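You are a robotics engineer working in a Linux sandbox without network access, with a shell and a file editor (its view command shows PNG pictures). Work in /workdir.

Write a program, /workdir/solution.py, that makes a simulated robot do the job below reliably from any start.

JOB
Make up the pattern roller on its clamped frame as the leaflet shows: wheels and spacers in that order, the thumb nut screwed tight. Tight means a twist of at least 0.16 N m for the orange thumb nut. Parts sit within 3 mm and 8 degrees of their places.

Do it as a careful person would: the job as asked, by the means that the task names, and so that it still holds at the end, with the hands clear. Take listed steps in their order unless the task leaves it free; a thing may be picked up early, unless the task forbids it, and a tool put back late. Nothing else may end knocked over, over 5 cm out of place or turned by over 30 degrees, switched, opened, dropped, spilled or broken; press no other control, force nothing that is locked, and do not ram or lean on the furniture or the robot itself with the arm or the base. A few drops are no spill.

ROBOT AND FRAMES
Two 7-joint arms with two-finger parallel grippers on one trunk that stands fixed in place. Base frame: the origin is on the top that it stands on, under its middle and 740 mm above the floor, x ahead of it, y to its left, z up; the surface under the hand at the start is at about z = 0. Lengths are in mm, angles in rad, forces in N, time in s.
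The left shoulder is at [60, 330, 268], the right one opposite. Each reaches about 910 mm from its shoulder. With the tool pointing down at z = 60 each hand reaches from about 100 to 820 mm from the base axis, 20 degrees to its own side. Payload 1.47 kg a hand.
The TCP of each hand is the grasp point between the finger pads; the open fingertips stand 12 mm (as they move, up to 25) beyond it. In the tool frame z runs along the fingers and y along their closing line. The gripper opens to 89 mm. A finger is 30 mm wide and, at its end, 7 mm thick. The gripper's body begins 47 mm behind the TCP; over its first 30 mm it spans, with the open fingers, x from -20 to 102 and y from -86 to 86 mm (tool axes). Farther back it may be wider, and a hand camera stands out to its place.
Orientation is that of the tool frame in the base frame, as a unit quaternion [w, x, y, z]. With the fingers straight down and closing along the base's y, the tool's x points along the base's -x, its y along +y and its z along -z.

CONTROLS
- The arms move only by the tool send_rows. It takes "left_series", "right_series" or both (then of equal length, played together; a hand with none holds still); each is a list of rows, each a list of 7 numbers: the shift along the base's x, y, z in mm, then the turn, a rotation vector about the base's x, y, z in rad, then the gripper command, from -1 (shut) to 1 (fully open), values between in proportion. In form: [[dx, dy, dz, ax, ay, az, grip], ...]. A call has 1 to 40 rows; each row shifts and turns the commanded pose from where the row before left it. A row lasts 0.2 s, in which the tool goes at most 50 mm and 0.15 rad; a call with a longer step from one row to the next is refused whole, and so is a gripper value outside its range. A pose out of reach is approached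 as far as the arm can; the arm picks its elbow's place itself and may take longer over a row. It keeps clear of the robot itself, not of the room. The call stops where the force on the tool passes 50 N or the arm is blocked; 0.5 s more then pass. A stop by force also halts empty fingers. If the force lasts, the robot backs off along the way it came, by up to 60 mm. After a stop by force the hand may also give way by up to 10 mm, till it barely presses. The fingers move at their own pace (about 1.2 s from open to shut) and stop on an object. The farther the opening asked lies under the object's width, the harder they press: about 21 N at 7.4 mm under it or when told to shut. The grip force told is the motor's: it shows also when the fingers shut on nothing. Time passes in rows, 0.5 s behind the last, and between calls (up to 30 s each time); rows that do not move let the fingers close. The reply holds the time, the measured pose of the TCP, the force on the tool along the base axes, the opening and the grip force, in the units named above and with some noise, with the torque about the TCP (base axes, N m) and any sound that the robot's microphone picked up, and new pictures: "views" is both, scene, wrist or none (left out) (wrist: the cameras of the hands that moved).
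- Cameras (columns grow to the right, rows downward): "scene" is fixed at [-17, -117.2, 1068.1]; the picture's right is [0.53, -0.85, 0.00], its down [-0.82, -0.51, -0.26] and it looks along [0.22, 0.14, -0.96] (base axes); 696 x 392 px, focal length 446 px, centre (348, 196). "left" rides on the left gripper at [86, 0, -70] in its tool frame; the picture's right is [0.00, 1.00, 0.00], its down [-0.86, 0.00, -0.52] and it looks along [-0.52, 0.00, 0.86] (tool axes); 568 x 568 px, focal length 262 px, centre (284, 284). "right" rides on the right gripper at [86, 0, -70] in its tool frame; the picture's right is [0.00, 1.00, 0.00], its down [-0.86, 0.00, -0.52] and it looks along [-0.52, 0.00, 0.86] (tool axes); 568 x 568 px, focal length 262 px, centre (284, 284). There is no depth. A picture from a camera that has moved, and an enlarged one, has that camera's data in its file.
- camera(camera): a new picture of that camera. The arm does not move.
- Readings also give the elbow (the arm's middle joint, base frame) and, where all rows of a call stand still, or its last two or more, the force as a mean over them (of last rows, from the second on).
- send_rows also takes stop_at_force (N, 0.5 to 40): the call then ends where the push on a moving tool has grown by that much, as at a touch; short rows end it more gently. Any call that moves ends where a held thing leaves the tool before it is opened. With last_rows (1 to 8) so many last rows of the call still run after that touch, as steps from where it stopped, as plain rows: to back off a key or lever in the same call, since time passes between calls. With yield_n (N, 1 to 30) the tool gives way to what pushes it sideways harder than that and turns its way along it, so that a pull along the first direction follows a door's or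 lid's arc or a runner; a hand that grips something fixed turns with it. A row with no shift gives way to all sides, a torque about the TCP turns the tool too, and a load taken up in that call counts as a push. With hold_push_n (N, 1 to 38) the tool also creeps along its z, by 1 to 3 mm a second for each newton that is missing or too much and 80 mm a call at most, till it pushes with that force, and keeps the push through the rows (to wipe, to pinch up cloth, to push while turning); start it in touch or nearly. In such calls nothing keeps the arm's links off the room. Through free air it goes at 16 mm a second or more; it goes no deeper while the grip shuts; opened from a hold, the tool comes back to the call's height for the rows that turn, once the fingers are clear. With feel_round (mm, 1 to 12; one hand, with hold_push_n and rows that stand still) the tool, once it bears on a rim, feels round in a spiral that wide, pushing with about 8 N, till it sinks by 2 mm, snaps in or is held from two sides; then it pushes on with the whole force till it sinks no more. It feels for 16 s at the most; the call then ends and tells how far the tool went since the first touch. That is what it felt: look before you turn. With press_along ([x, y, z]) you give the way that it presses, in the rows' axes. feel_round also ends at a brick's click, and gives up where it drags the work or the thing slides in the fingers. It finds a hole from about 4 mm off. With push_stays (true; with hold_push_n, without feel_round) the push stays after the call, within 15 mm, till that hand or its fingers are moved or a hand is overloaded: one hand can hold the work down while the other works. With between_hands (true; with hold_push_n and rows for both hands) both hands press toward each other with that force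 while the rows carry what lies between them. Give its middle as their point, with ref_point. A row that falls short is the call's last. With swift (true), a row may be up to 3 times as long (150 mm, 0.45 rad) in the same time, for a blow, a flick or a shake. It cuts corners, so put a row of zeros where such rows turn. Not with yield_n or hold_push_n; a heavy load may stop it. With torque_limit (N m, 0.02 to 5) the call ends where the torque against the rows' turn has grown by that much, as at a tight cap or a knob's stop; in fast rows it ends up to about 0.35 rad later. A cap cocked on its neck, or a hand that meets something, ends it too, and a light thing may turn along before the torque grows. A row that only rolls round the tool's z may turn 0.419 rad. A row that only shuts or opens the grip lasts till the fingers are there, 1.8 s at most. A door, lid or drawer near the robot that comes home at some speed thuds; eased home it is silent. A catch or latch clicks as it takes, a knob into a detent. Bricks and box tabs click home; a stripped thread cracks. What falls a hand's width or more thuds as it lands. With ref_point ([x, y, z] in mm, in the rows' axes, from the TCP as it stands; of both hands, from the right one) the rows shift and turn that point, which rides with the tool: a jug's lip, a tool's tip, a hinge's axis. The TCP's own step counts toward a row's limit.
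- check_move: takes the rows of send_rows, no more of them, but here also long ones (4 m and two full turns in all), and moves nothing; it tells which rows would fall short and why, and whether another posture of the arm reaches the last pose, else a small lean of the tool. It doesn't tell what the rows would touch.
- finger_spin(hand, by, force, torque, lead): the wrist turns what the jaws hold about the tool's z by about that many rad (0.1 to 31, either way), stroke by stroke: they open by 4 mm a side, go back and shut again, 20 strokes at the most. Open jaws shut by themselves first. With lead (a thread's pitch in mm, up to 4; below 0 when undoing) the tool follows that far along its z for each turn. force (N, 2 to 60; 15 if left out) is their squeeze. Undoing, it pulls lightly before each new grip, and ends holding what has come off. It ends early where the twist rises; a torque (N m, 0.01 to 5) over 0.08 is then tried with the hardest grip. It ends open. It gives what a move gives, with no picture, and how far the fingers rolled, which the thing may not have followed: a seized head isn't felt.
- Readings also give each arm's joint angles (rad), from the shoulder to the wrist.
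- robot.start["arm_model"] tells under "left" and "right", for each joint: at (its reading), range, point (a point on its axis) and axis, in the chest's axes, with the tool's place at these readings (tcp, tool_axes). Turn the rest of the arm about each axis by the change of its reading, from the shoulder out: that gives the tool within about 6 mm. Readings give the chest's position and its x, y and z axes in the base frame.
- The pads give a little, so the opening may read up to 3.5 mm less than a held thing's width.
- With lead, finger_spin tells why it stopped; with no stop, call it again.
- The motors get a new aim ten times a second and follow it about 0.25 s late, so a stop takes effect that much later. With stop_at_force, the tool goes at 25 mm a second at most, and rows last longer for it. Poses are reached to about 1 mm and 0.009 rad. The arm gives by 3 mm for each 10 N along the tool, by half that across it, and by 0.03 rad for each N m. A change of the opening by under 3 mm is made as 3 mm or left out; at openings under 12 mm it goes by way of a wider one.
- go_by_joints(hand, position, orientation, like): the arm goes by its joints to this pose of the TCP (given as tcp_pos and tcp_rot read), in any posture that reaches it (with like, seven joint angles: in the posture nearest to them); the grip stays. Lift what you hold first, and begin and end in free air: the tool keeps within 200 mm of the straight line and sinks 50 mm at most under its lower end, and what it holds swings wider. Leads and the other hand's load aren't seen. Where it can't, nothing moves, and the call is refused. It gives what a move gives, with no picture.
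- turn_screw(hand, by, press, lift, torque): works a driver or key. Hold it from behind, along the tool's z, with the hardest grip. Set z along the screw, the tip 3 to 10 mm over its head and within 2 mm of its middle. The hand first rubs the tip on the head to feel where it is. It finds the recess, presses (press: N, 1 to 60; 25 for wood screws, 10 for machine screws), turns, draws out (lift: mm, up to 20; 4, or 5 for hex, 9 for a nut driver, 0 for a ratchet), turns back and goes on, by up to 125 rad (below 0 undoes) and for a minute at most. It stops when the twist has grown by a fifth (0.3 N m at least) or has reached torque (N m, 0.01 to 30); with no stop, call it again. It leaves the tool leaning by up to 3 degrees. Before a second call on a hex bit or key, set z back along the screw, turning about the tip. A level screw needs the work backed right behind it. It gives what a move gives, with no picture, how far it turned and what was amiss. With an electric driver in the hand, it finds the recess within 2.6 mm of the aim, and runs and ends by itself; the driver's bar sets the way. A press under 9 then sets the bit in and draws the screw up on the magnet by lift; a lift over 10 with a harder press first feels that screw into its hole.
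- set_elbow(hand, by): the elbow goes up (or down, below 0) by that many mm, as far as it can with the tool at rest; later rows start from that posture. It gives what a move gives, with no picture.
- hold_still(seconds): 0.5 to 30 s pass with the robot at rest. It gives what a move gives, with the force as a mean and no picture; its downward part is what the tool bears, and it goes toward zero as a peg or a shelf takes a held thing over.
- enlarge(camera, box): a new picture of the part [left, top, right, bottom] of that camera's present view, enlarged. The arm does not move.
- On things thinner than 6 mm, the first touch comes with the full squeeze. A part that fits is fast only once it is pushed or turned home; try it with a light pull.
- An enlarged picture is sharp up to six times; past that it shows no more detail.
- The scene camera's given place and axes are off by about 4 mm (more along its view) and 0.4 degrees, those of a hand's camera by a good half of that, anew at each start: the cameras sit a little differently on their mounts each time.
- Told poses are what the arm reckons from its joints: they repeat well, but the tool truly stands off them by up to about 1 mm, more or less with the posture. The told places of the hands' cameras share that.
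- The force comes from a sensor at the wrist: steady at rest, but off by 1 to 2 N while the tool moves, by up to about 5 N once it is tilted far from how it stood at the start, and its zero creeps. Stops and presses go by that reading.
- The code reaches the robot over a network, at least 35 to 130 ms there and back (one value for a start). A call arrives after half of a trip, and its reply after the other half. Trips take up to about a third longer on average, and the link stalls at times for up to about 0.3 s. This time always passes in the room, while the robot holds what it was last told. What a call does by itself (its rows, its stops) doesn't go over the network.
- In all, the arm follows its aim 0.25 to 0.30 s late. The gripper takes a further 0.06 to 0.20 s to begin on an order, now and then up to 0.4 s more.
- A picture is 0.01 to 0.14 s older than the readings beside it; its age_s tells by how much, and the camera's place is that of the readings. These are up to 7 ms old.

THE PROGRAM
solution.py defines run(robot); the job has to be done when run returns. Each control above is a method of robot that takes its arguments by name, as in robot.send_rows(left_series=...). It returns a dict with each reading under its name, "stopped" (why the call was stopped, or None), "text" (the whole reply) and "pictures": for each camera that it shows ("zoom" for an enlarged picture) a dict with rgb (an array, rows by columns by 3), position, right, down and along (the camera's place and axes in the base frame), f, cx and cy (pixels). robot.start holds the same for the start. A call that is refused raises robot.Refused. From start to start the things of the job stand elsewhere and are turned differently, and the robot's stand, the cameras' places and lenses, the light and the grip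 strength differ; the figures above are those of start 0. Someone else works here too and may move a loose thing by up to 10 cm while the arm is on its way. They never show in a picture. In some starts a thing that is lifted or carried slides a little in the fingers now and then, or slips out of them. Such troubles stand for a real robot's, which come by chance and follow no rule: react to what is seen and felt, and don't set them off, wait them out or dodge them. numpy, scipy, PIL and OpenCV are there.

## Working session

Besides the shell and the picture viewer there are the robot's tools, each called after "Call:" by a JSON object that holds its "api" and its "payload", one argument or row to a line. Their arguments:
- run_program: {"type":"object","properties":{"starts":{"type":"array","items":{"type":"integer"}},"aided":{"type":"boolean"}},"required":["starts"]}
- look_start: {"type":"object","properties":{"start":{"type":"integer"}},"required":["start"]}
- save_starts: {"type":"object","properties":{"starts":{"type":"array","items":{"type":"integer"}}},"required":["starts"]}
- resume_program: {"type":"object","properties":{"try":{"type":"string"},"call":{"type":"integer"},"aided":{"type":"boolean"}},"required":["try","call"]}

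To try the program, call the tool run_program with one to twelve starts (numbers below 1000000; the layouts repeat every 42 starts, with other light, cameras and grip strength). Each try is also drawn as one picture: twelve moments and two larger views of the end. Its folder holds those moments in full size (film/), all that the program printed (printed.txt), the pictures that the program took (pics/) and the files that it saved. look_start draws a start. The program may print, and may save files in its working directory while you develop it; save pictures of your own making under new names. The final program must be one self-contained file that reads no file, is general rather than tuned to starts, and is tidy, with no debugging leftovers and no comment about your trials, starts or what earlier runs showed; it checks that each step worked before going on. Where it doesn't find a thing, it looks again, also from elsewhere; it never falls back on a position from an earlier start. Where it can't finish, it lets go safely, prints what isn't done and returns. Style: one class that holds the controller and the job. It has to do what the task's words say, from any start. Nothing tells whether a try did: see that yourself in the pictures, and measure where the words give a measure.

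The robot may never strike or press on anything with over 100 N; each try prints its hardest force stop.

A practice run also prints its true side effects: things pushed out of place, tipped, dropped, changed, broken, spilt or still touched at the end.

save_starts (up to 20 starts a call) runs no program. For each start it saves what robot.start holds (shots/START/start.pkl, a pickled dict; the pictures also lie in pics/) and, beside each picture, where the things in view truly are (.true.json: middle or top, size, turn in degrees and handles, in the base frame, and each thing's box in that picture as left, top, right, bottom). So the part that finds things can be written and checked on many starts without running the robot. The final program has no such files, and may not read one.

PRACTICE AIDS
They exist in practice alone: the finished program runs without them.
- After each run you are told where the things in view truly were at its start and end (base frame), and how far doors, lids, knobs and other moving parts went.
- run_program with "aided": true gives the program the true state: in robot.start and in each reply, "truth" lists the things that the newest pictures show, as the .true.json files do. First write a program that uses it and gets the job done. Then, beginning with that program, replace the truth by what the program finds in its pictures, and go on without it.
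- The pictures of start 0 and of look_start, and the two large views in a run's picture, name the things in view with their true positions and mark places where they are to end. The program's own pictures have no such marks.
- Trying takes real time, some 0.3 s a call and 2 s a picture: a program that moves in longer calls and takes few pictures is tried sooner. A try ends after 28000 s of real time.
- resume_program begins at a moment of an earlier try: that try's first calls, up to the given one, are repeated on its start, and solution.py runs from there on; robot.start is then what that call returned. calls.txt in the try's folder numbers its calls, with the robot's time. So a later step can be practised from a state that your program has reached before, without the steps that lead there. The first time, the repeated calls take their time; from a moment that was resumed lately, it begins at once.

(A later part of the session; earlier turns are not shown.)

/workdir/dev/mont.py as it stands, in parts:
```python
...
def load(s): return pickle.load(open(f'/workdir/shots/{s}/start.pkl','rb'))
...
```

View /workdir/view/m1.png

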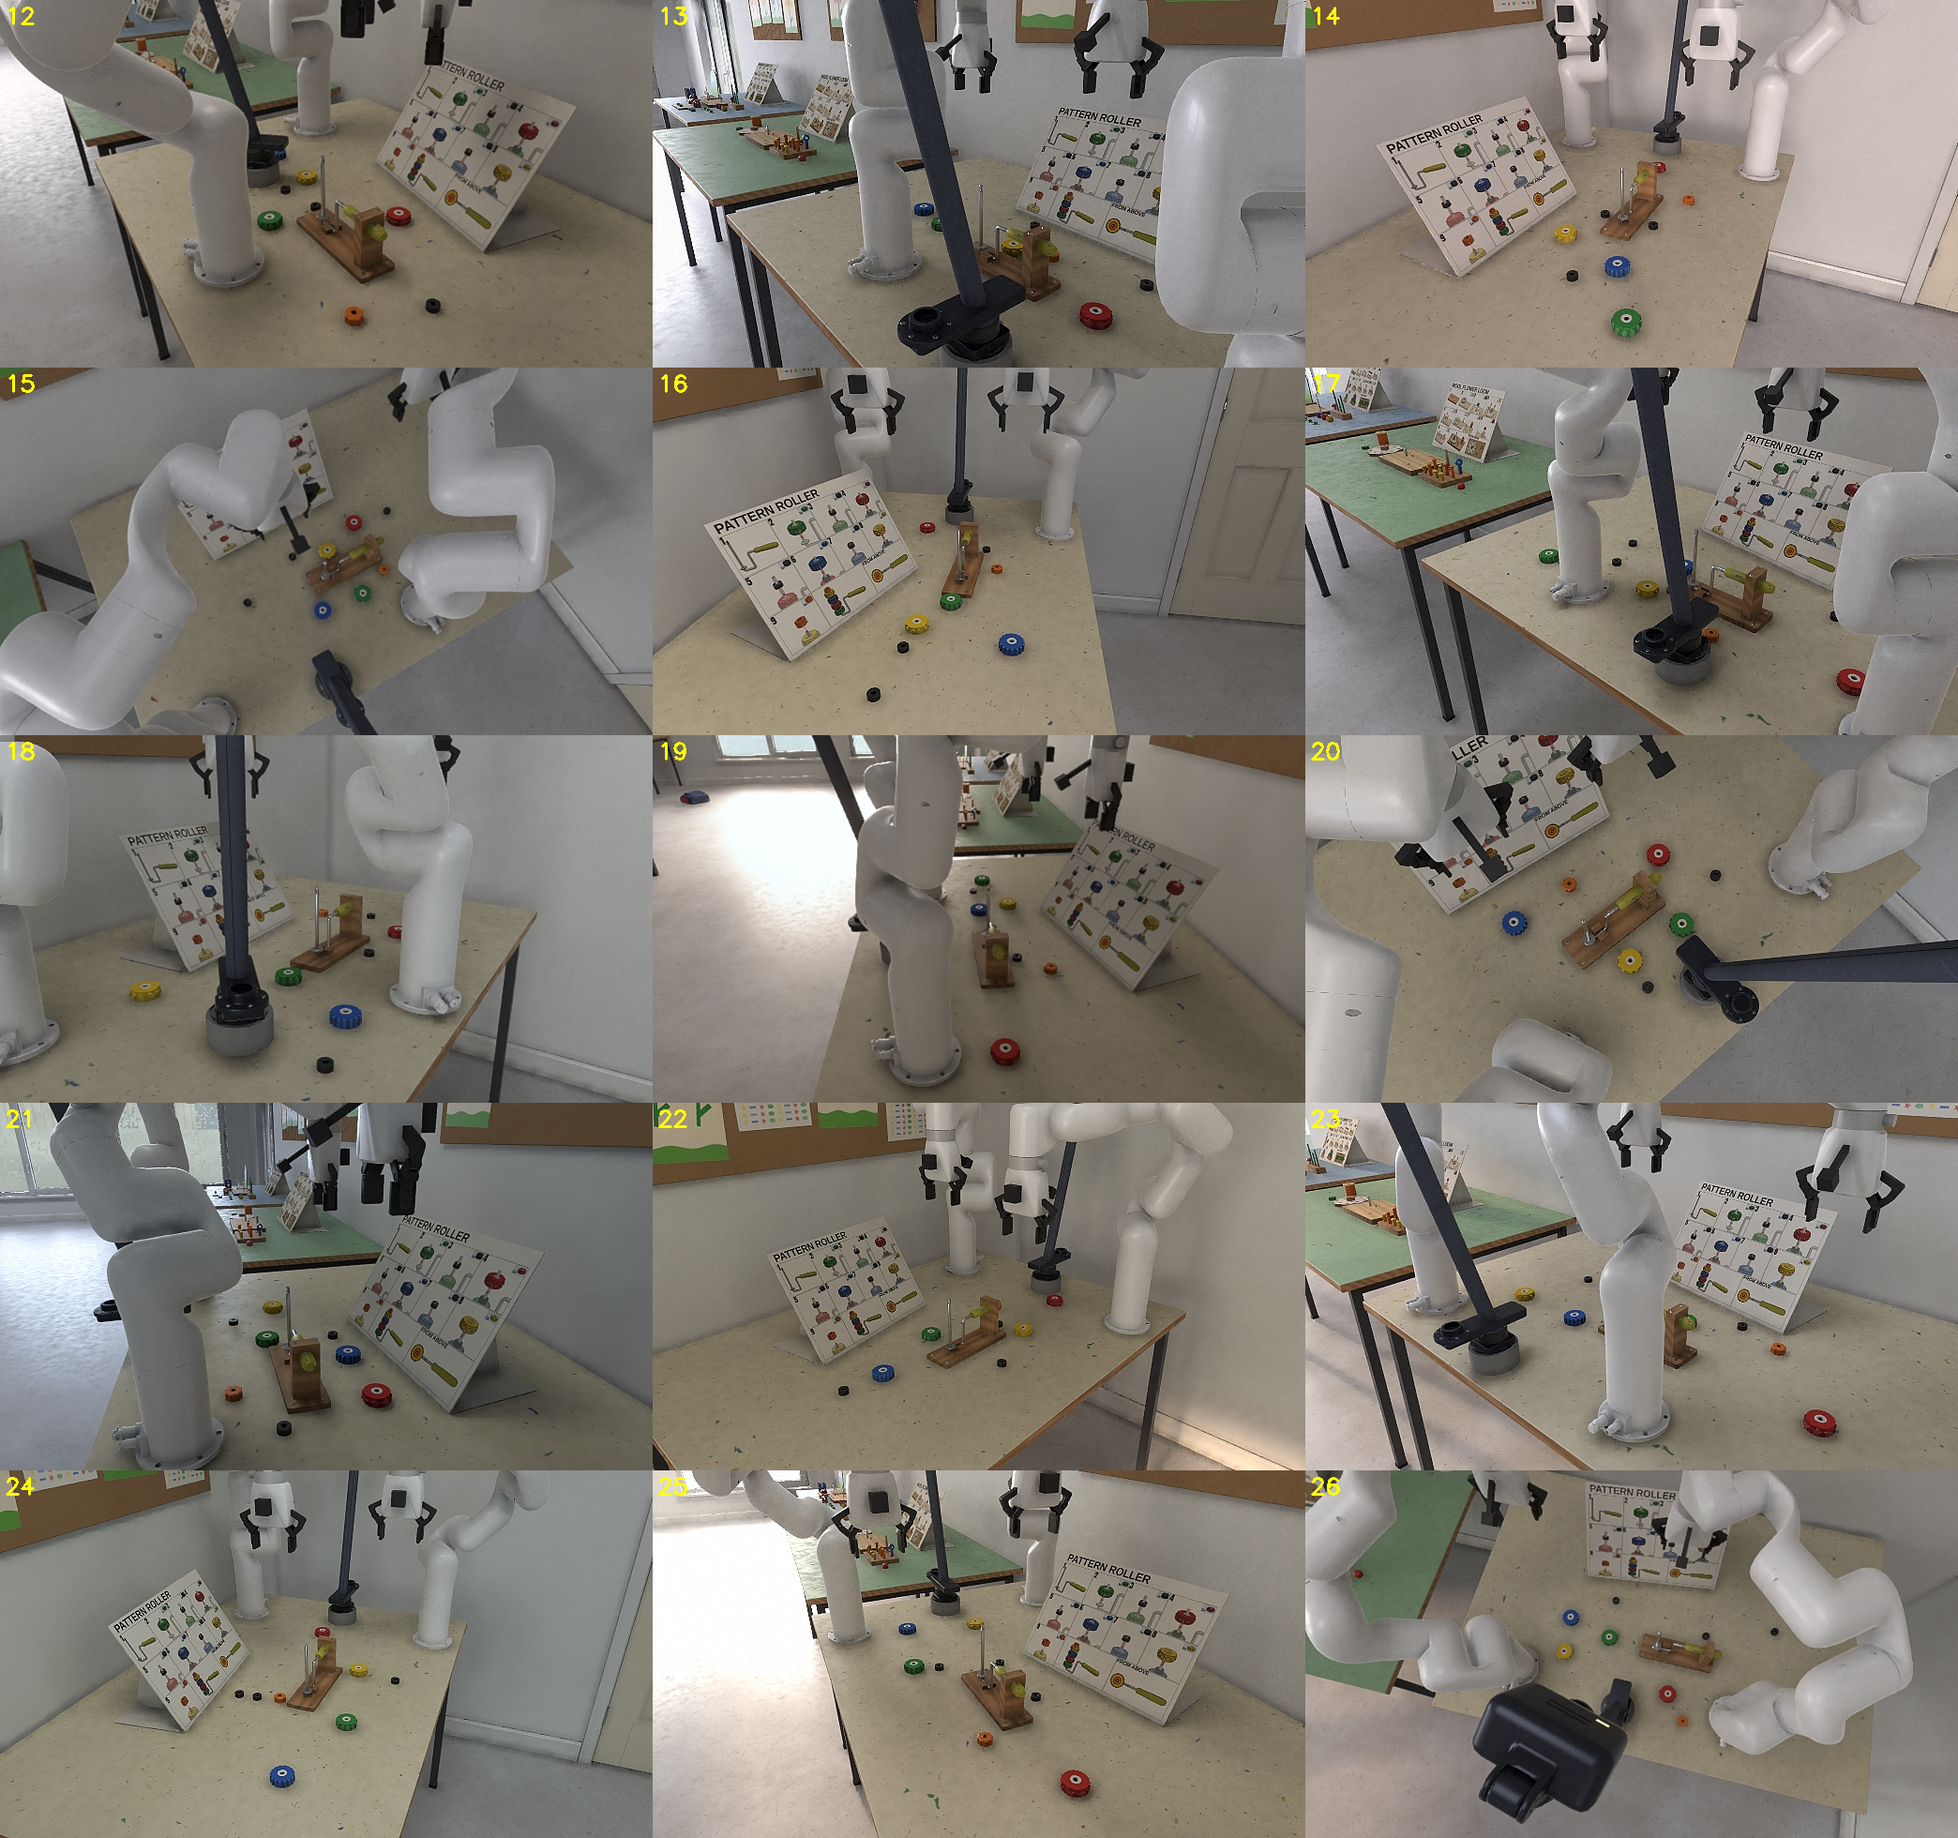

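View /workdir/view/m2.png

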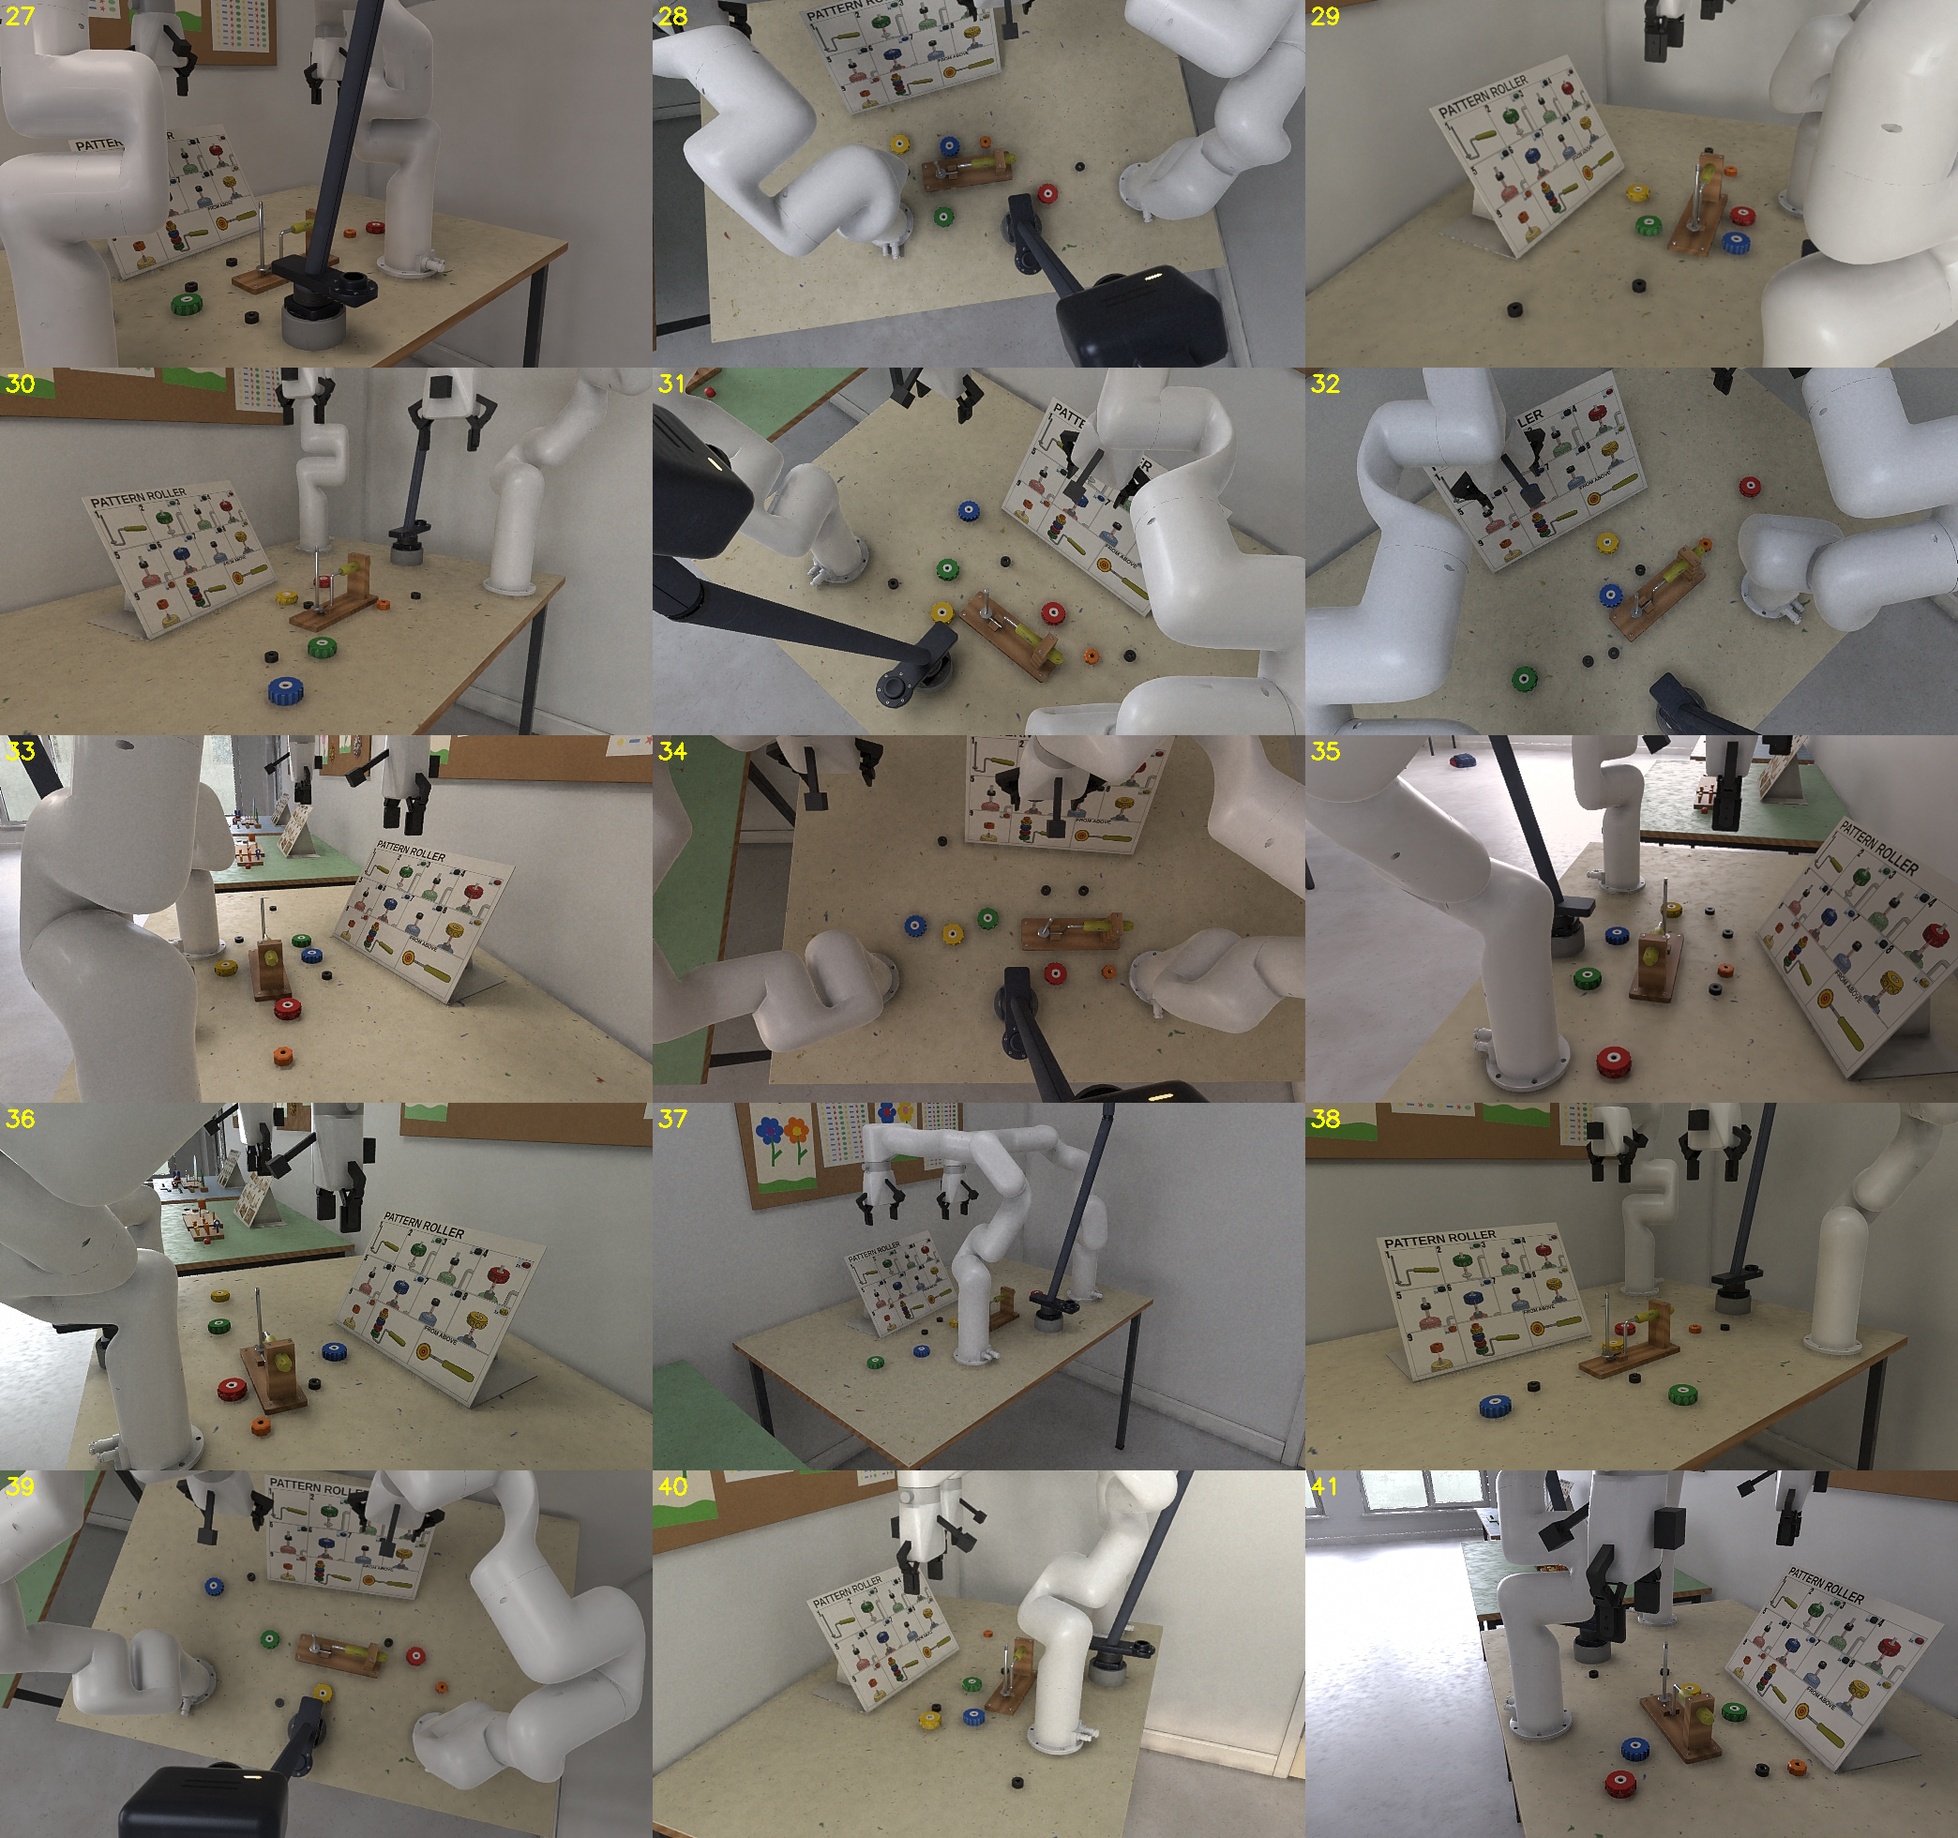

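```bash
cd /workdir; cat > solution.py <<'E'
import numpy as np, pickle, time
def run(robot):
    print([k for k in robot.start.keys()])
    print(robot.start.get('truth'))
    print([m for m in dir(robot) if not m.startswith('_')])
    r=robot.enlarge(camera='scene',box=[60,70,290,265]); print(r['text']); print({k:(v if k!='rgb' else v.shape) for k,v in r['pictures']['zoom'].items()})
    r=robot.enlarge(camera='scene',box=[290,140,390,250]); print({k:(v if k!='rgb' else v.shape) for k,v in r['pictures']['zoom'].items()})
    r=robot.enlarge(camera='right',box=[270,0,470,200]); print({k:(v if k!='rgb' else v.shape) for k,v in r['pictures']['zoom'].items()})
    r=robot.check_move(left_series=[[0,0,-300,0,0,0,1],[-400,-300,0,0,0,0,1]]); print(r)
    r=robot.send_rows(left_series=[[0,0,10,0,0,0,1]]*2); print(r)
E
```

```text
(no output)
```

Call:
{"api": "run_program", "payload": {
  "starts": [1],
  "aided": true
}}

```text
start 1: the program ran to its end; ended at 1 s after 5 calls; force stops 0; side effects: none; picture: runs/005_start1/film.png
truly, at the start (base frame, mm): green leaf wheel middle [335.0, 91.0, 10.0], turned 156.0 degrees; black spacer middle [475.0, 442.0, 6.0], turned 15.0 degrees; red star wheel middle [289.0, 349.0, 10.0], turned 61.0 degrees; black spacer middle [656.0, 312.0, 6.0], turned -84.0 degrees; blue stripe wheel middle [476.0, 341.0, 10.0], turned -102.0 degrees; black spacer middle [190.0, 259.0, 6.0], turned 5.0 degrees; yellow dot wheel middle [535.0, 518.0, 10.0], turned -166.0 degrees; orange thumb nut middle [124.0, 55.0, 8.0], turned 31.0 degrees; leaflet middle [531.0, -25.0, 133.0], turned -155.0 degrees
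truly, at the end (base frame, mm): green leaf wheel middle [335.0, 91.0, 10.0], turned 156.0 degrees; black spacer middle [475.0, 442.0, 6.0], turned 15.0 degrees; red star wheel middle [289.0, 349.0, 10.0], turned 61.0 degrees; black spacer middle [656.0, 312.0, 6.0], turned -84.0 degrees; blue stripe wheel middle [476.0, 341.0, 10.0], turned -102.0 degrees; black spacer middle [190.0, 259.0, 6.0], turned 5.0 degrees; yellow dot wheel middle [535.0, 518.0, 10.0], turned -166.0 degrees; orange thumb nut middle [124.0, 55.0, 8.0], turned 31.0 degrees; leaflet middle [531.0, -25.0, 133.0], turned -155.0 degrees
1.0, 0.0]\nright_force: [0.1, 0.1, 0.0]\nright_ft_torque: [-0.01, 0.02, 0.0]\nright_gripper_width: 88.7\nright_grip_force: 0.0\nright_joint angles: [0.827, 0.15, 0.072, 1.487, -0.01, 1.506, -2.241]\nright_elbow: [122.0, -257.1, 550.0]\nleft joints allow a turn about the tool's z of: [5.934, -1.222]\nchest position: [-0.1, -0.4, 268.0]\nchest axes: [[1.0, 0.0, 0.0], [0.0, 1.0, 0.0], [0.0, 0.0, 1.0]]", 't': 1.2, 'left_tcp_pos': [405.9, 455.2, 383.7], 'left_tcp_rot': [0.0, -0.001, 1.0, -0.001], 'left_force': [-0.3, 0.0, 0.2], 'left_ft_torque': [0.0, -0.04, 0.0], 'left_gripper_width': 88.7, 'left_grip_force': 0.1, 'left_joint angles': [-1.134, -0.45, 0.586, 1.941, 0.244, 1.585, 2.552], 'left_elbow': [49.0, 238.0, 551.0], 'right_tcp_pos': [385.0, 73.2, 357.9], 'right_tcp_rot': [-0.001, 0.001, 1.0, 0.0], 'right_force': [0.1, 0.1, 0.0], 'right_ft_torque': [-0.01, 0.02, 0.0], 'right_gripper_width': 88.7, 'right_grip_force': 0.0, 'right_joint angles': [0.827, 0.15, 0.072, 1.487, -0.01, 1.506, -2.241], 'right_elbow': [122.0, -257.1, 550.0], "left joints allow a turn about the tool's z of": [5.934, -1.222], 'chest position': [-0.1, -0.4, 268.0], 'chest axes': [[1.0, 0.0, 0.0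], [0.0, 1.0, 0.0], [0.0, 0.0, 1.0]], 'truth': [{'name': 'green leaf wheel', 'centre': [335.0, 91.0, 10.0], 'size': [52.0, 52.0, 20.0], 'yaw': 156.0, 'tilt': 0, 'foot_top_z': [0.0, 20.0]}, {'name': 'black spacer', 'centre': [475.0, 442.0, 6.0], 'size': [24.0, 24.0, 12.0], 'yaw': 15.0, 'tilt': 0, 'foot_top_z': [0.0, 12.0]}, {'name': 'red star wheel', 'centre': [289.0, 349.0, 10.0], 'size': [52.0, 52.0, 20.0], 'yaw': 61.0, 'tilt': 0, 'foot_top_z': [0.0, 20.0]}, {'name': 'black spacer', 'centre': [656.0, 312.0, 6.0], 'size': [24.0, 24.0, 12.0], 'yaw': -84.0, 'tilt': 0, 'foot_top_z': [0.0, 12.0]}, {'name': 'blue stripe wheel', 'centre': [476.0, 341.0, 10.0], 'size': [52.0, 52.0, 20.0], 'yaw': -102.0, 'tilt': 0, 'foot_top_z': [0.0, 20.0]}, {'name': 'black spacer', 'centre': [190.0, 259.0, 6.0], 'size': [24.0, 24.0, 12.0], 'yaw': 5.0, 'tilt': 0, 'foot_top_z': [0.0, 12.0]}, {'name': 'yellow dot wheel', 'centre': [535.0, 518.0, 10.0], 'size': [52.0, 52.0, 20.0], 'yaw': -166.0, 'tilt': 0, 'foot_top_z': [0.0, 20.0]}, {'name': 'orange thumb nut', 'centre': [124.0, 55.0, 8.0], 'size': [31.0, 31.0, 16.0], 'yaw': 31.0, 'tilt': 0, 'foot_top_z': [0.0, 16.0]}, {'name': 'leaflet', 'centre': [531.0, -25.0, 133.0], 'size': [420.0, 193.0, 265.0], 'yaw': -155.0, 'tilt': 0, 'foot_top_z': [0.0, 265.0]}], 'pictures': {}}
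```

```bash
cd /workdir; ls -R runs/005_start1; cut -c1-1800 runs/005_start1/printed.txt | sed -n '1,1p;3,200p' | grep -v '^left_\|^right_' | cut -c1-1500; cat runs/005_start1/calls.txt
```

```text
runs/005_start1:
calls.txt
film
film.png
pics
printed.txt
solution.py

runs/005_start1/film:
00_0s.png
01_0s.png
02_0s.png
03_0s.png
04_0s.png
05_0s.png
06_1s.png
07_1s.png
08_1s.png
09_1s.png
10_1s.png
11_1s.png

runs/005_start1/pics:
000_left.json
000_left.png
000_right.json
000_right.png
000_scene.json
000_scene.png
001_zoom.json
001_zoom.png
002_zoom.json
002_zoom.png
003_zoom.json
003_zoom.png
['stopped', 'text', 't', 'left_tcp_pos', 'left_tcp_rot', 'left_force', 'left_ft_torque', 'left_gripper_width', 'left_grip_force', 'left_joint angles', 'left_elbow', 'right_tcp_pos', 'right_tcp_rot', 'right_force', 'right_ft_torque', 'right_gripper_width', 'right_grip_force', 'right_joint angles', 'right_elbow', 'chest position', 'chest axes', 'truth', 'pictures', 'arm_model']
['Refused', 'start']
2.01 times; it has an f, cx and cy of its own
{'position': array([ 815.9, 1028.8,  480.7]), 'right': array([-0.8356,  0.5493,  0.    ]), 'down': array([ 0.2159,  0.3284, -0.9195]), 'along': array([-0.5051, -0.7684, -0.393 ]), 'f': 1019.8, 'cx': 695.8, 'cy': 253.3, 'age_s': 0.063, 'rgb': (392, 696, 3)}
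{'position': array([ 815.9, 1028.8,  480.7]), 'right': array([-0.8356,  0.5493,  0.    ]), 'down': array([ 0.2159,  0.3284, -0.9195]), 'along': array([-0.5051, -0.7684, -0.393 ]), 'f': 1807.9, 'cx': 376.5, 'cy': 199.6, 'age_s': 0.056, 'rgb': (392, 696, 3)}
{'position': array([300. ,  73.4, 428.5]), 'right': array([-4.e-04,  1.e+00, -2.e-04]), 'down': array([8.565e-01, 5.000e-04, 5.162e-01]), 'along': array([ 0.5162, -0.    , -0.8565]), 'f': 743.5, 'cx': 39.8, 'cy': 806.6, 'age_s': 0.051, 'rgb': (568, 568, 3)}
{'stopped': None, 'text': "left hand would fall short: row 2 (row 2: the arm would meet the robot's body; short by 323.0 mm and 0.0 rad; another posture of the arm reaches the last pose)", 'left hand would fall short': "row 2 (row 2: the arm would meet the robot's body; short by 323.0 mm and 0.0 rad; another posture of the arm reaches the last pose)", 'truth': [{'name': 'green leaf wheel', 'centre': [335.0, 91.0, 10.0], 'size': [52.0, 52.0, 20.0], 'yaw': 156.0, 'tilt': 0, 'foot_top_z': [0.0, 20.0]}, {'name': 'black spacer', 'centre': [475.0, 442.0, 6.0], 'size': [24.0, 24.0, 12.0], 'yaw': 15.0, 'tilt': 0, 'foot_top_z': [0.0, 12.0]}, {'name': 'red star wheel', 'centre': [289.0, 349.0, 10.0], 'size': [52.0, 52.0, 20.0], 'yaw': 61.0, 'tilt': 0, 'foot_top_z': [0.0, 20.0]}, {'name': 'black spacer', 'centre': [656.0, 312.0, 6.0], 'size': [24.0, 24.0, 12.0], 'yaw': -84.0, 'tilt': 0, 'foot_top_z': [0.0, 12.0]}, {'name': 'blue stripe wheel', 'centre': [476.0, 341.0, 10.0], 'size': [52.0, 52.0, 20.0], 'yaw': -102.0, 'tilt': 0, 'foot_top_z': [0.0, 20.0]}, {'name': 'black spacer', 'centre': [190.0, 259.0, 6.0], 'size': [24.0, 24.0, 12.0], 'yaw': 5.0, 'tilt': 0, 'foot_top_z': [0.0, 12.0]}, {'name': 'yellow dot wheel', 'centre': [535.0, 518.0, 10.0], 'size': [52.0, 52.0, 20.0], 'yaw':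 -166.0, 'tilt': 0, 'foot_top_z': [0.0, 20.0]}, {'name': 'orange thumb nut', 'centre': [124.0, 55.0, 8.0], 'size': [31.0, 31.0, 16.0], 'yaw': 31.0, 'tilt': 0, 'foot_top_z': [0.0, 16.0]}, {'name': 'leaflet', 'c
{'stopped': None, 'text': "t: 1.2\nleft_tcp_pos: [405.9, 455.2, 383.7]\nleft_tcp_rot: [0.0, -0.001, 1.0, -0.001]\nleft_force: [-0.3, 0.0, 0.2]\nleft_ft_torque: [0.0, -0.04, 0.0]\nleft_gripper_width: 88.7\nleft_grip_force: 0.1\nleft_joint angles: [-1.134, -0.45, 0.586, 1.941, 0.244, 1.585, 2.552]\nleft_elbow: [49.0, 238.0, 551.0]\nright_tcp_pos: [385.0, 73.2, 357.9]\nright_tcp_rot: [-0.001, 0.001, 1.0, 0.0]\nright_force: [0.1, 0.1, 0.0]\nright_ft_torque: [-0.01, 0.02, 0.0]\nright_gripper_width: 88.7\nright_grip_force: 0.0\nright_joint angles: [0.827, 0.15, 0.072, 1.487, -0.01, 1.506, -2.241]\nright_elbow: [122.0, -257.1, 550.0]\nleft joints allow a turn about the tool's z of: [5.934, -1.222]\nchest position: [-0.1, -0.4, 268.0]\nchest axes: [[1.0, 0.0, 0.0], [0.0, 1.0, 0.0], [0.0, 0.0, 1.0]]", 't': 1.2, 'left_tcp_pos': [405.9, 455.2, 383.7], 'left_tcp_rot': [0.0, -0.001, 1.0, -0.001], 'left_force': [-0.3, 0.0, 0.2], 'left_ft_torque': [0.0, -0.04, 0.0], 'left_gripper_width': 88.7, 'left_grip_force': 0.1, 'left_joint angles': [-1.134, -0.45, 0.586, 1.941, 0.244, 1.585, 2.552], 'left_elbow': [49.0, 238.0, 551.0], 'right_tcp_pos': [385.0, 73.2, 357.9], 'right_tcp_rot': [-0.001, 0.001, 1.0, 0.0], 'right_force': [0.1, 0.1, 0.0], 'right_ft_torque': [-0.01, 0.02, 0.0], 'right_gripper_width': 88.7, 'right_grip_force': 0.0, 'right_joint angles': [0.827, 0.15, 0.072, 1.487, -0.01, 1.506, -2.241], 'right_elbow': [122.0, -257.1, 550.0], "left joints allow a turn about the tool's z of": [5.
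1 0.1 s enlarge
2 0.1 s enlarge
3 0.2 s enlarge
4 0.2 s check_move
5 1.2 s send_rows
```

View /workdir/runs/005_start1/pics/001_zoom.png

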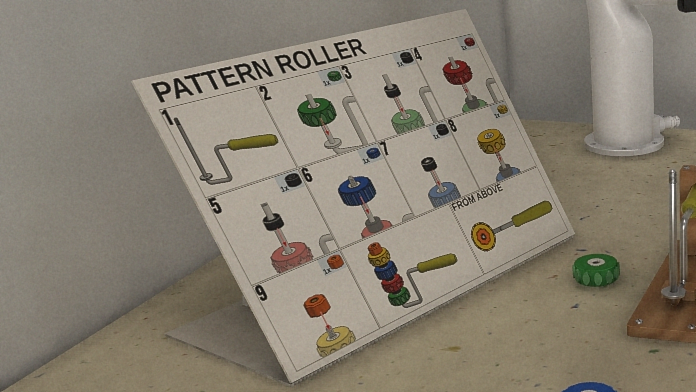

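View /workdir/runs/005_start1/pics/002_zoom.png

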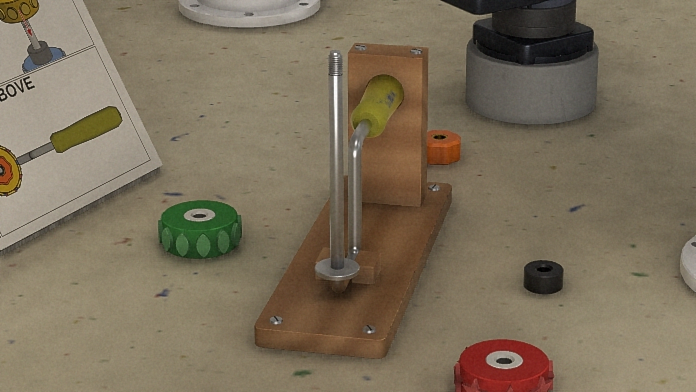

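View /workdir/runs/005_start1/pics/003_zoom.png

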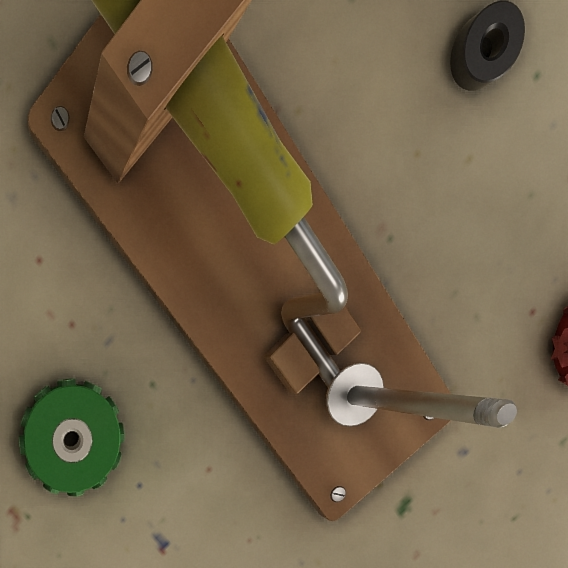

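View /workdir/runs/005_start1/film.png

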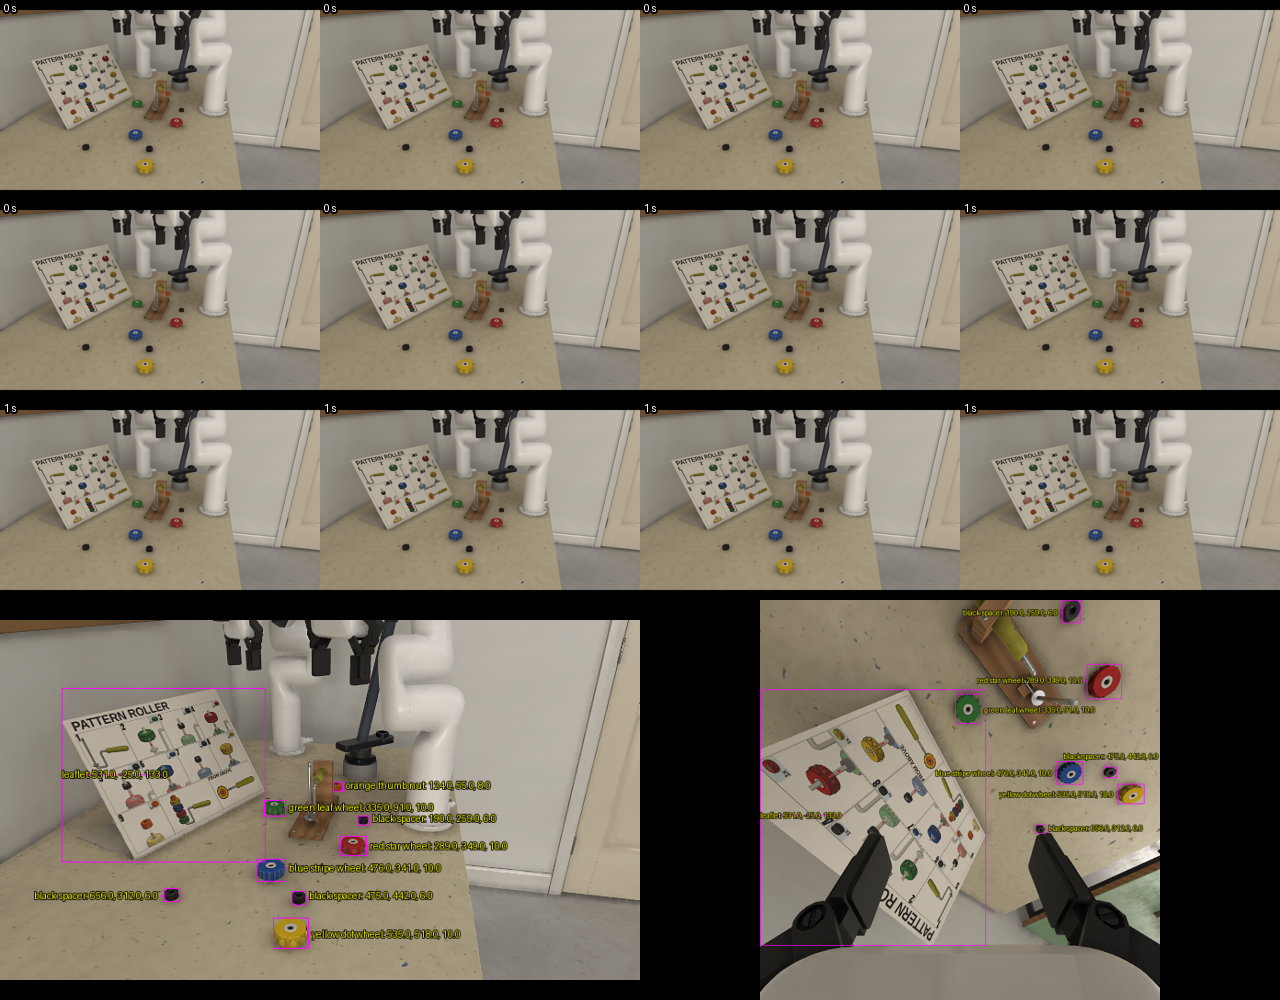

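```bash
cd /workdir; cat > dev/geo.py <<'E'
import json,numpy as np,cv2,pickle,glob,os
def pic(path):
    path=path.rsplit('.',1)[0] if path.endswith(('.png','.json')) else path
    d=json.load(open(path+'.json'))
    for k in ('position','right','down','along'): d[k]=np.array(d[k],float)
    d['rgb']=cv2.imread(path+'.png')[:,:,::-1].copy()
    return d
def ray(p,u,v):
    d=p['along']+p['right']*(u-p['cx'])/p['f']+p['down']*(v-p['cy'])/p['f']
    return d/np.linalg.norm(d)
def tri(obs):
    A=np.zeros((3,3));b=np.zeros(3)
    for p,u,v in obs:
        d=ray(p,u,v);M=np.eye(3)-np.outer(d,d);A+=M;b+=M@p['position']
    x=np.linalg.solve(A,b)
    return x,[round(float(np.linalg.norm(np.cross(x-p['position'],ray(p,u,v)))),2) for p,u,v in obs]
def onz(p,u,v,z):
    d=ray(p,u,v);return p['position']+d*(z-p['position'][2])/d[2]
def proj(p,X):
    X=np.asarray(X,float)-p['position']
    z=X@p['along']
    return np.stack([p['cx']+p['f']*(X@p['right'])/z,p['cy']+p['f']*(X@p['down'])/z],-1)
def start(s): return pickle.load(open(f'/workdir/shots/{s}/start.pkl','rb'))
def truth(s):
    T={}
    for c in ('scene','right','left'):
        for t in json.load(open(f'/workdir/shots/{s}/pics/000_{c}.true.json'))['things']:
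            T[(t['name'],tuple(t['centre']))]=t
    return list(T.values())
def mont(ims,cols,out,scale=1):
    h=max(i.shape[0] for i in ims);w=max(i.shape[1] for i in ims)
    ims=[np.pad(i,((0,h-i.shape[0]),(0,w-i.shape[1]),(0,0))) for i in ims]
    while len(ims)%cols: ims.append(ims[0]*0)
    m=np.vstack([np.hstack(ims[i:i+cols]) for i in range(0,len(ims),cols)])
    if scale!=1: m=cv2.resize(m,None,fx=scale,fy=scale,interpolation=cv2.INTER_AREA if scale<1 else cv2.INTER_CUBIC)
    cv2.imwrite(out,m[:,:,::-1])
np.set_printoptions(precision=2,suppress=True,linewidth=160)
E
cd dev; python3 -c "
from geo import *
a=pic('../runs/005_start1/pics/002_zoom');b=pic('../runs/005_start1/pics/003_zoom')
print('tip',tri([(a,335,52),(b,506,413)]))
print('collar',tri([(a,338,266),(b,355,394)]))
print('screw',tri([(a,276,320),(b,338,494)]))
print('postscrew',tri([(a,360,47),(b,139,67)]))
print('green',tri([(a,200,215),(b,72,440)]))
print('bend',tri([(a,358,135),(b,338,295)]))
"

```

```text
tip (array([313.8 , 221.34, 162.89]), [1.06, 1.06])
collar (array([313.09, 220.99,  31.97]), [1.19, 1.19])
screw (array([359.55, 228.86,  13.29]), [0.87, 0.87])
postscrew (array([222.32, 104.29, 116.64]), [1.34, 1.34])
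green (array([333.55,  89.63,  21.46]), [0.95, 0.95])
bend (array([277.54, 185.32,  94.12]), [2.54, 2.54])
```

```bash
cd /workdir; cat > dev/base.py <<'E'
import numpy as np, pickle, time, json
from scipy.spatial.transform import Rotation as Rot
np.set_printoptions(precision=2,suppress=True,linewidth=160)
DOWN=np.diag([-1.,1,-1])
def rz(a): return Rot.from_rotvec([0,0,a]).as_matrix()
def ry(a): return Rot.from_rotvec([0,a,0]).as_matrix()
def ori(yaw,tilt=0): return rz(yaw)@DOWN@ry(tilt)
class B:
    def __init__(s,robot):
        s.r=robot; s.last=robot.start; s.grip={'left':1,'right':1}
    def call(s,name,**k):
        r=getattr(s.r,name)(**k)
        if 'left_tcp_pos' in r: s.last=r
        return r
    def pos(s,h): return np.array(s.last[h+'_tcp_pos'])
    def rot(s,h):
        q=s.last[h+'_tcp_rot']; return Rot.from_quat([q[1],q[2],q[3],q[0]]).as_matrix()
    def extra(s,r):
        return {k:v for k,v in r.items() if k not in('text','pictures','truth','chest position','chest axes') and not k.startswith(('left_','right_')) and v is not None}
    def show(s,h,tag='',r=None):
        r=r or s.last
        print(tag,np.array(r[h+'_tcp_pos']),'F',r[h+'_force'],'T',r[h+'_ft_torque'],'w',r[h+'_gripper_width'],'gf',r[h+'_grip_force'],s.extra(r))
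    def rows(s,h,rows,tag='',**k):
        r=s.call('send_rows',**{h+'_series':[[float(x) for x in w] for w in rows]},**k); s.show(h,tag); return r
    def go(s,h,p,R=None,grip=None,step=45,tag='',**k):
        if grip is not None: s.grip[h]=grip
        d=np.array(p,float)-s.pos(h)
        w=np.zeros(3) if R is None else Rot.from_matrix(R@s.rot(h).T).as_rotvec()
        n=int(max(1,np.ceil(np.linalg.norm(d)/step),np.ceil(np.linalg.norm(w)/0.14)))
        return s.rows(h,[[*(d/n),*(w/n),s.grip[h]]]*n,tag,**k)
    def setgrip(s,h,g,tag='grip'):
        s.grip[h]=g; return s.rows(h,[[0,0,0,0,0,0,g]],tag)
    def zoom(s,h,X,half):
        p=s.call('camera',camera=h)['pictures'][h]
        d=np.array(X)-p['position'];z=d@p['along']
        u=p['cx']+p['f']*(d@p['right'])/z;v=p['cy']+p['f']*(d@p['down'])/z
        u=min(max(u,half),568-half);v=min(max(v,half),568-half)
        return s.call('enlarge',camera=h,box=[int(u-half),int(v-half),int(u+half),int(v+half)])['pictures']['zoom']
E
cat dev/base.py > solution.py; cat >> solution.py <<'E'
def run(robot):
    b=B(robot);h='left'
    tip=np.array([313.8,221.3,162.5])
    b.go('right',[300,-300,400],tag='park')
    for yaw in (0,-1.2,-2.4):
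        R=ori(yaw)
        p=tip+[0,0,50]+rz(yaw)@np.array([10,0,0])
        b.go(h,p+[0,0,40],R,tag='look'); print(b.last[h+'_joint angles'])
        b.zoom(h,tip,45)
    b.go(h,[475,442,150],ori(0),tag='above spacer')
    for i in range(4): b.rows(h,[[0.3,0,0,0,0,0,1]],'small')
    for i in range(3): b.rows(h,[[0,0,0,0,0,0,1]],'zero')
    b.go(h,[420,480,50],ori(0),tag='free')
    for g in (1,0.6,0.2,-0.2,-0.5,-1):
        b.go(h,[420,480,32],ori(0),grip=g,tag='up'); b.setgrip(h,g)
        b.rows(h,[[0,0,-1.5,0,0,0,g]]*20,'touch %s'%g,stop_at_force=4)
    b.go(h,[420,480,100],ori(0),tag='free')
    b.setgrip(h,1)
    b.go(h,[476,341,90],ori(0),tag='above blue')
    b.zoom(h,[476,341,20],60)
    b.go(h,[476,341,24],ori(0),tag='at blue',step=20)
    b.zoom(h,[476,341,20],100)
    b.setgrip(h,-1)
    b.zoom(h,[476,341,20],100)
    b.go(h,[476,341,230],ori(0),tag='lift')
    b.go(h,[340,221,200],ori(0),tag='near')
    b.zoom(h,[330,221,180],110)
    b.go(h,[313.8,221.3,192],ori(0),tag='over')
    b.call('camera',camera='scene')
    b.call('enlarge',camera='scene',box=[290,100,390,250])
    b.rows(h,[[0,0,-1.5,0,0,0,-1]]*20,'touch',stop_at_force=3)
    b.call('enlarge',camera='scene',box=[290,100,390,250])
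    r=b.rows(h,[[0,0,0,0,0,0,-1]]*5,'feel',hold_push_n=8,feel_round=5); print(r['text'])
    b.call('enlarge',camera='scene',box=[290,100,390,250])
    b.rows(h,[[0,0,-2,0,0,0,-1]]*40,'slide',stop_at_force=6)
    b.call('enlarge',camera='scene',box=[290,100,390,250])
    b.call('camera',camera=h)
    r=b.setgrip(h,0.6); print(r['text']); print(r['truth'])
    b.rows(h,[[0,0,30,0,0,0,0.6]]*4,'up')
    b.call('enlarge',camera='scene',box=[290,100,390,250])
    print(b.call('camera',camera=h)['truth'])
E
```

```text
(no output)
```

Call:
{"api": "run_program", "payload": {
  "starts": [1],
  "aided": true
}}

```text
start 1: the program ran to its end; ended at 76 s after 66 calls; force stops 0; side effects: none; picture: runs/006_start1/film.png
truly, at the start (base frame, mm): green leaf wheel middle [335.0, 91.0, 10.0], turned 156.0 degrees; black spacer middle [475.0, 442.0, 6.0], turned 15.0 degrees; red star wheel middle [289.0, 349.0, 10.0], turned 61.0 degrees; black spacer middle [656.0, 312.0, 6.0], turned -84.0 degrees; blue stripe wheel middle [476.0, 341.0, 10.0], turned -102.0 degrees; black spacer middle [190.0, 259.0, 6.0], turned 5.0 degrees; yellow dot wheel middle [535.0, 518.0, 10.0], turned -166.0 degrees; orange thumb nut middle [124.0, 55.0, 8.0], turned 31.0 degrees; leaflet middle [531.0, -25.0, 133.0], turned -155.0 degrees
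truly, at the end (base frame, mm): green leaf wheel middle [335.0, 91.0, 10.0], turned 156.0 degrees; black spacer middle [475.0, 442.0, 6.0], turned 15.0 degrees; red star wheel middle [289.0, 349.0, 10.0], turned 61.0 degrees; black spacer middle [656.0, 312.0, 6.0], turned -84.0 degrees; blue stripe wheel middle [315.0, 223.0, 41.0], turned -105.0 degrees; black spacer middle [190.0, 259.0, 6.0], turned 5.0 degrees; yellow dot wheel middle [535.0, 518.0, 10.0], turned -166.0 degrees; orange thumb nut middle [124.0, 55.0, 8.0], turned 31.0 degrees; leaflet middle [531.0, -25.0, 133.0], turned -155.0 degrees
'centre': [475.0, 442.0, 6.0], 'size': [24.0, 24.0, 12.0], 'yaw': 15.0, 'tilt': 0, 'foot_top_z': [0.0, 12.0]}, {'name': 'red star wheel', 'centre': [289.0, 349.0, 10.0], 'size': [52.0, 52.0, 20.0], 'yaw': 61.0, 'tilt': 0, 'foot_top_z': [0.0, 20.0]}, {'name': 'black spacer', 'centre': [656.0, 312.0, 6.0], 'size': [24.0, 24.0, 12.0], 'yaw': -84.0, 'tilt': 0, 'foot_top_z': [0.0, 12.0]}, {'name': 'blue stripe wheel', 'centre': [315.0, 223.0, 41.0], 'size': [52.0, 52.0, 20.0], 'yaw': -105.0, 'tilt': 0, 'foot_top_z': [31.0, 51.0]}, {'name': 'black spacer', 'centre': [190.0, 259.0, 6.0], 'size': [24.0, 24.0, 12.0], 'yaw': 5.0, 'tilt': 0, 'foot_top_z': [0.0, 12.0]}, {'name': 'yellow dot wheel', 'centre': [535.0, 518.0, 10.0], 'size': [52.0, 52.0, 20.0], 'yaw': -166.0, 'tilt': 0, 'foot_top_z': [0.0, 20.0]}, {'name': 'orange thumb nut', 'centre': [124.0, 55.0, 8.0], 'size': [31.0, 31.0, 16.0], 'yaw': 31.0, 'tilt': 0, 'foot_top_z': [0.0, 16.0]}, {'name': 'leaflet', 'centre': [531.0, -25.0, 133.0], 'size': [420.0, 193.0, 265.0], 'yaw': -155.0, 'tilt': 0, 'foot_top_z': [0.0, 265.0]}]
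up [314.5 223.2 235.4] F [0.2, 0.2, 0.1] T [-0.04, 0.03, -0.01] w 71.6 gf 0.1 {'t': 76.2, "left joints allow a turn about the tool's z of": [6.283, -0.349]}
[{'name': 'green leaf wheel', 'centre': [335.0, 91.0, 10.0], 'size': [52.0, 52.0, 20.0], 'yaw': 156.0, 'tilt': 0, 'foot_top_z': [0.0, 20.0]}, {'name': 'black spacer', 'centre': [475.0, 442.0, 6.0], 'size': [24.0, 24.0, 12.0], 'yaw': 15.0, 'tilt': 0, 'foot_top_z': [0.0, 12.0]}, {'name': 'red star wheel', 'centre': [289.0, 349.0, 10.0], 'size': [52.0, 52.0, 20.0], 'yaw': 61.0, 'tilt': 0, 'foot_top_z': [0.0, 20.0]}, {'name': 'black spacer', 'centre': [656.0, 312.0, 6.0], 'size': [24.0, 24.0, 12.0], 'yaw': -84.0, 'tilt': 0, 'foot_top_z': [0.0, 12.0]}, {'name': 'blue stripe wheel', 'centre': [315.0, 223.0, 41.0], 'size': [52.0, 52.0, 20.0], 'yaw': -105.0, 'tilt': 0, 'foot_top_z': [31.0, 51.0]}, {'name': 'black spacer', 'centre': [190.0, 259.0, 6.0], 'size': [24.0, 24.0, 12.0], 'yaw': 5.0, 'tilt': 0, 'foot_top_z': [0.0, 12.0]}, {'name': 'yellow dot wheel', 'centre': [535.0, 518.0, 10.0], 'size': [52.0, 52.0, 20.0], 'yaw': -166.0, 'tilt': 0, 'foot_top_z': [0.0, 20.0]}, {'name': 'orange thumb nut', 'centre': [124.0, 55.0, 8.0], 'size': [31.0, 31.0, 16.0], 'yaw': 31.0, 'tilt': 0, 'foot_top_z': [0.0, 16.0]}, {'name': 'leaflet', 'centre': [531.0, -25.0, 133.0], 'size': [420.0, 193.0, 265.0], 'yaw': -155.0, 'tilt': 0, 'foot_top_z': [0.0, 265.0]}]
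```

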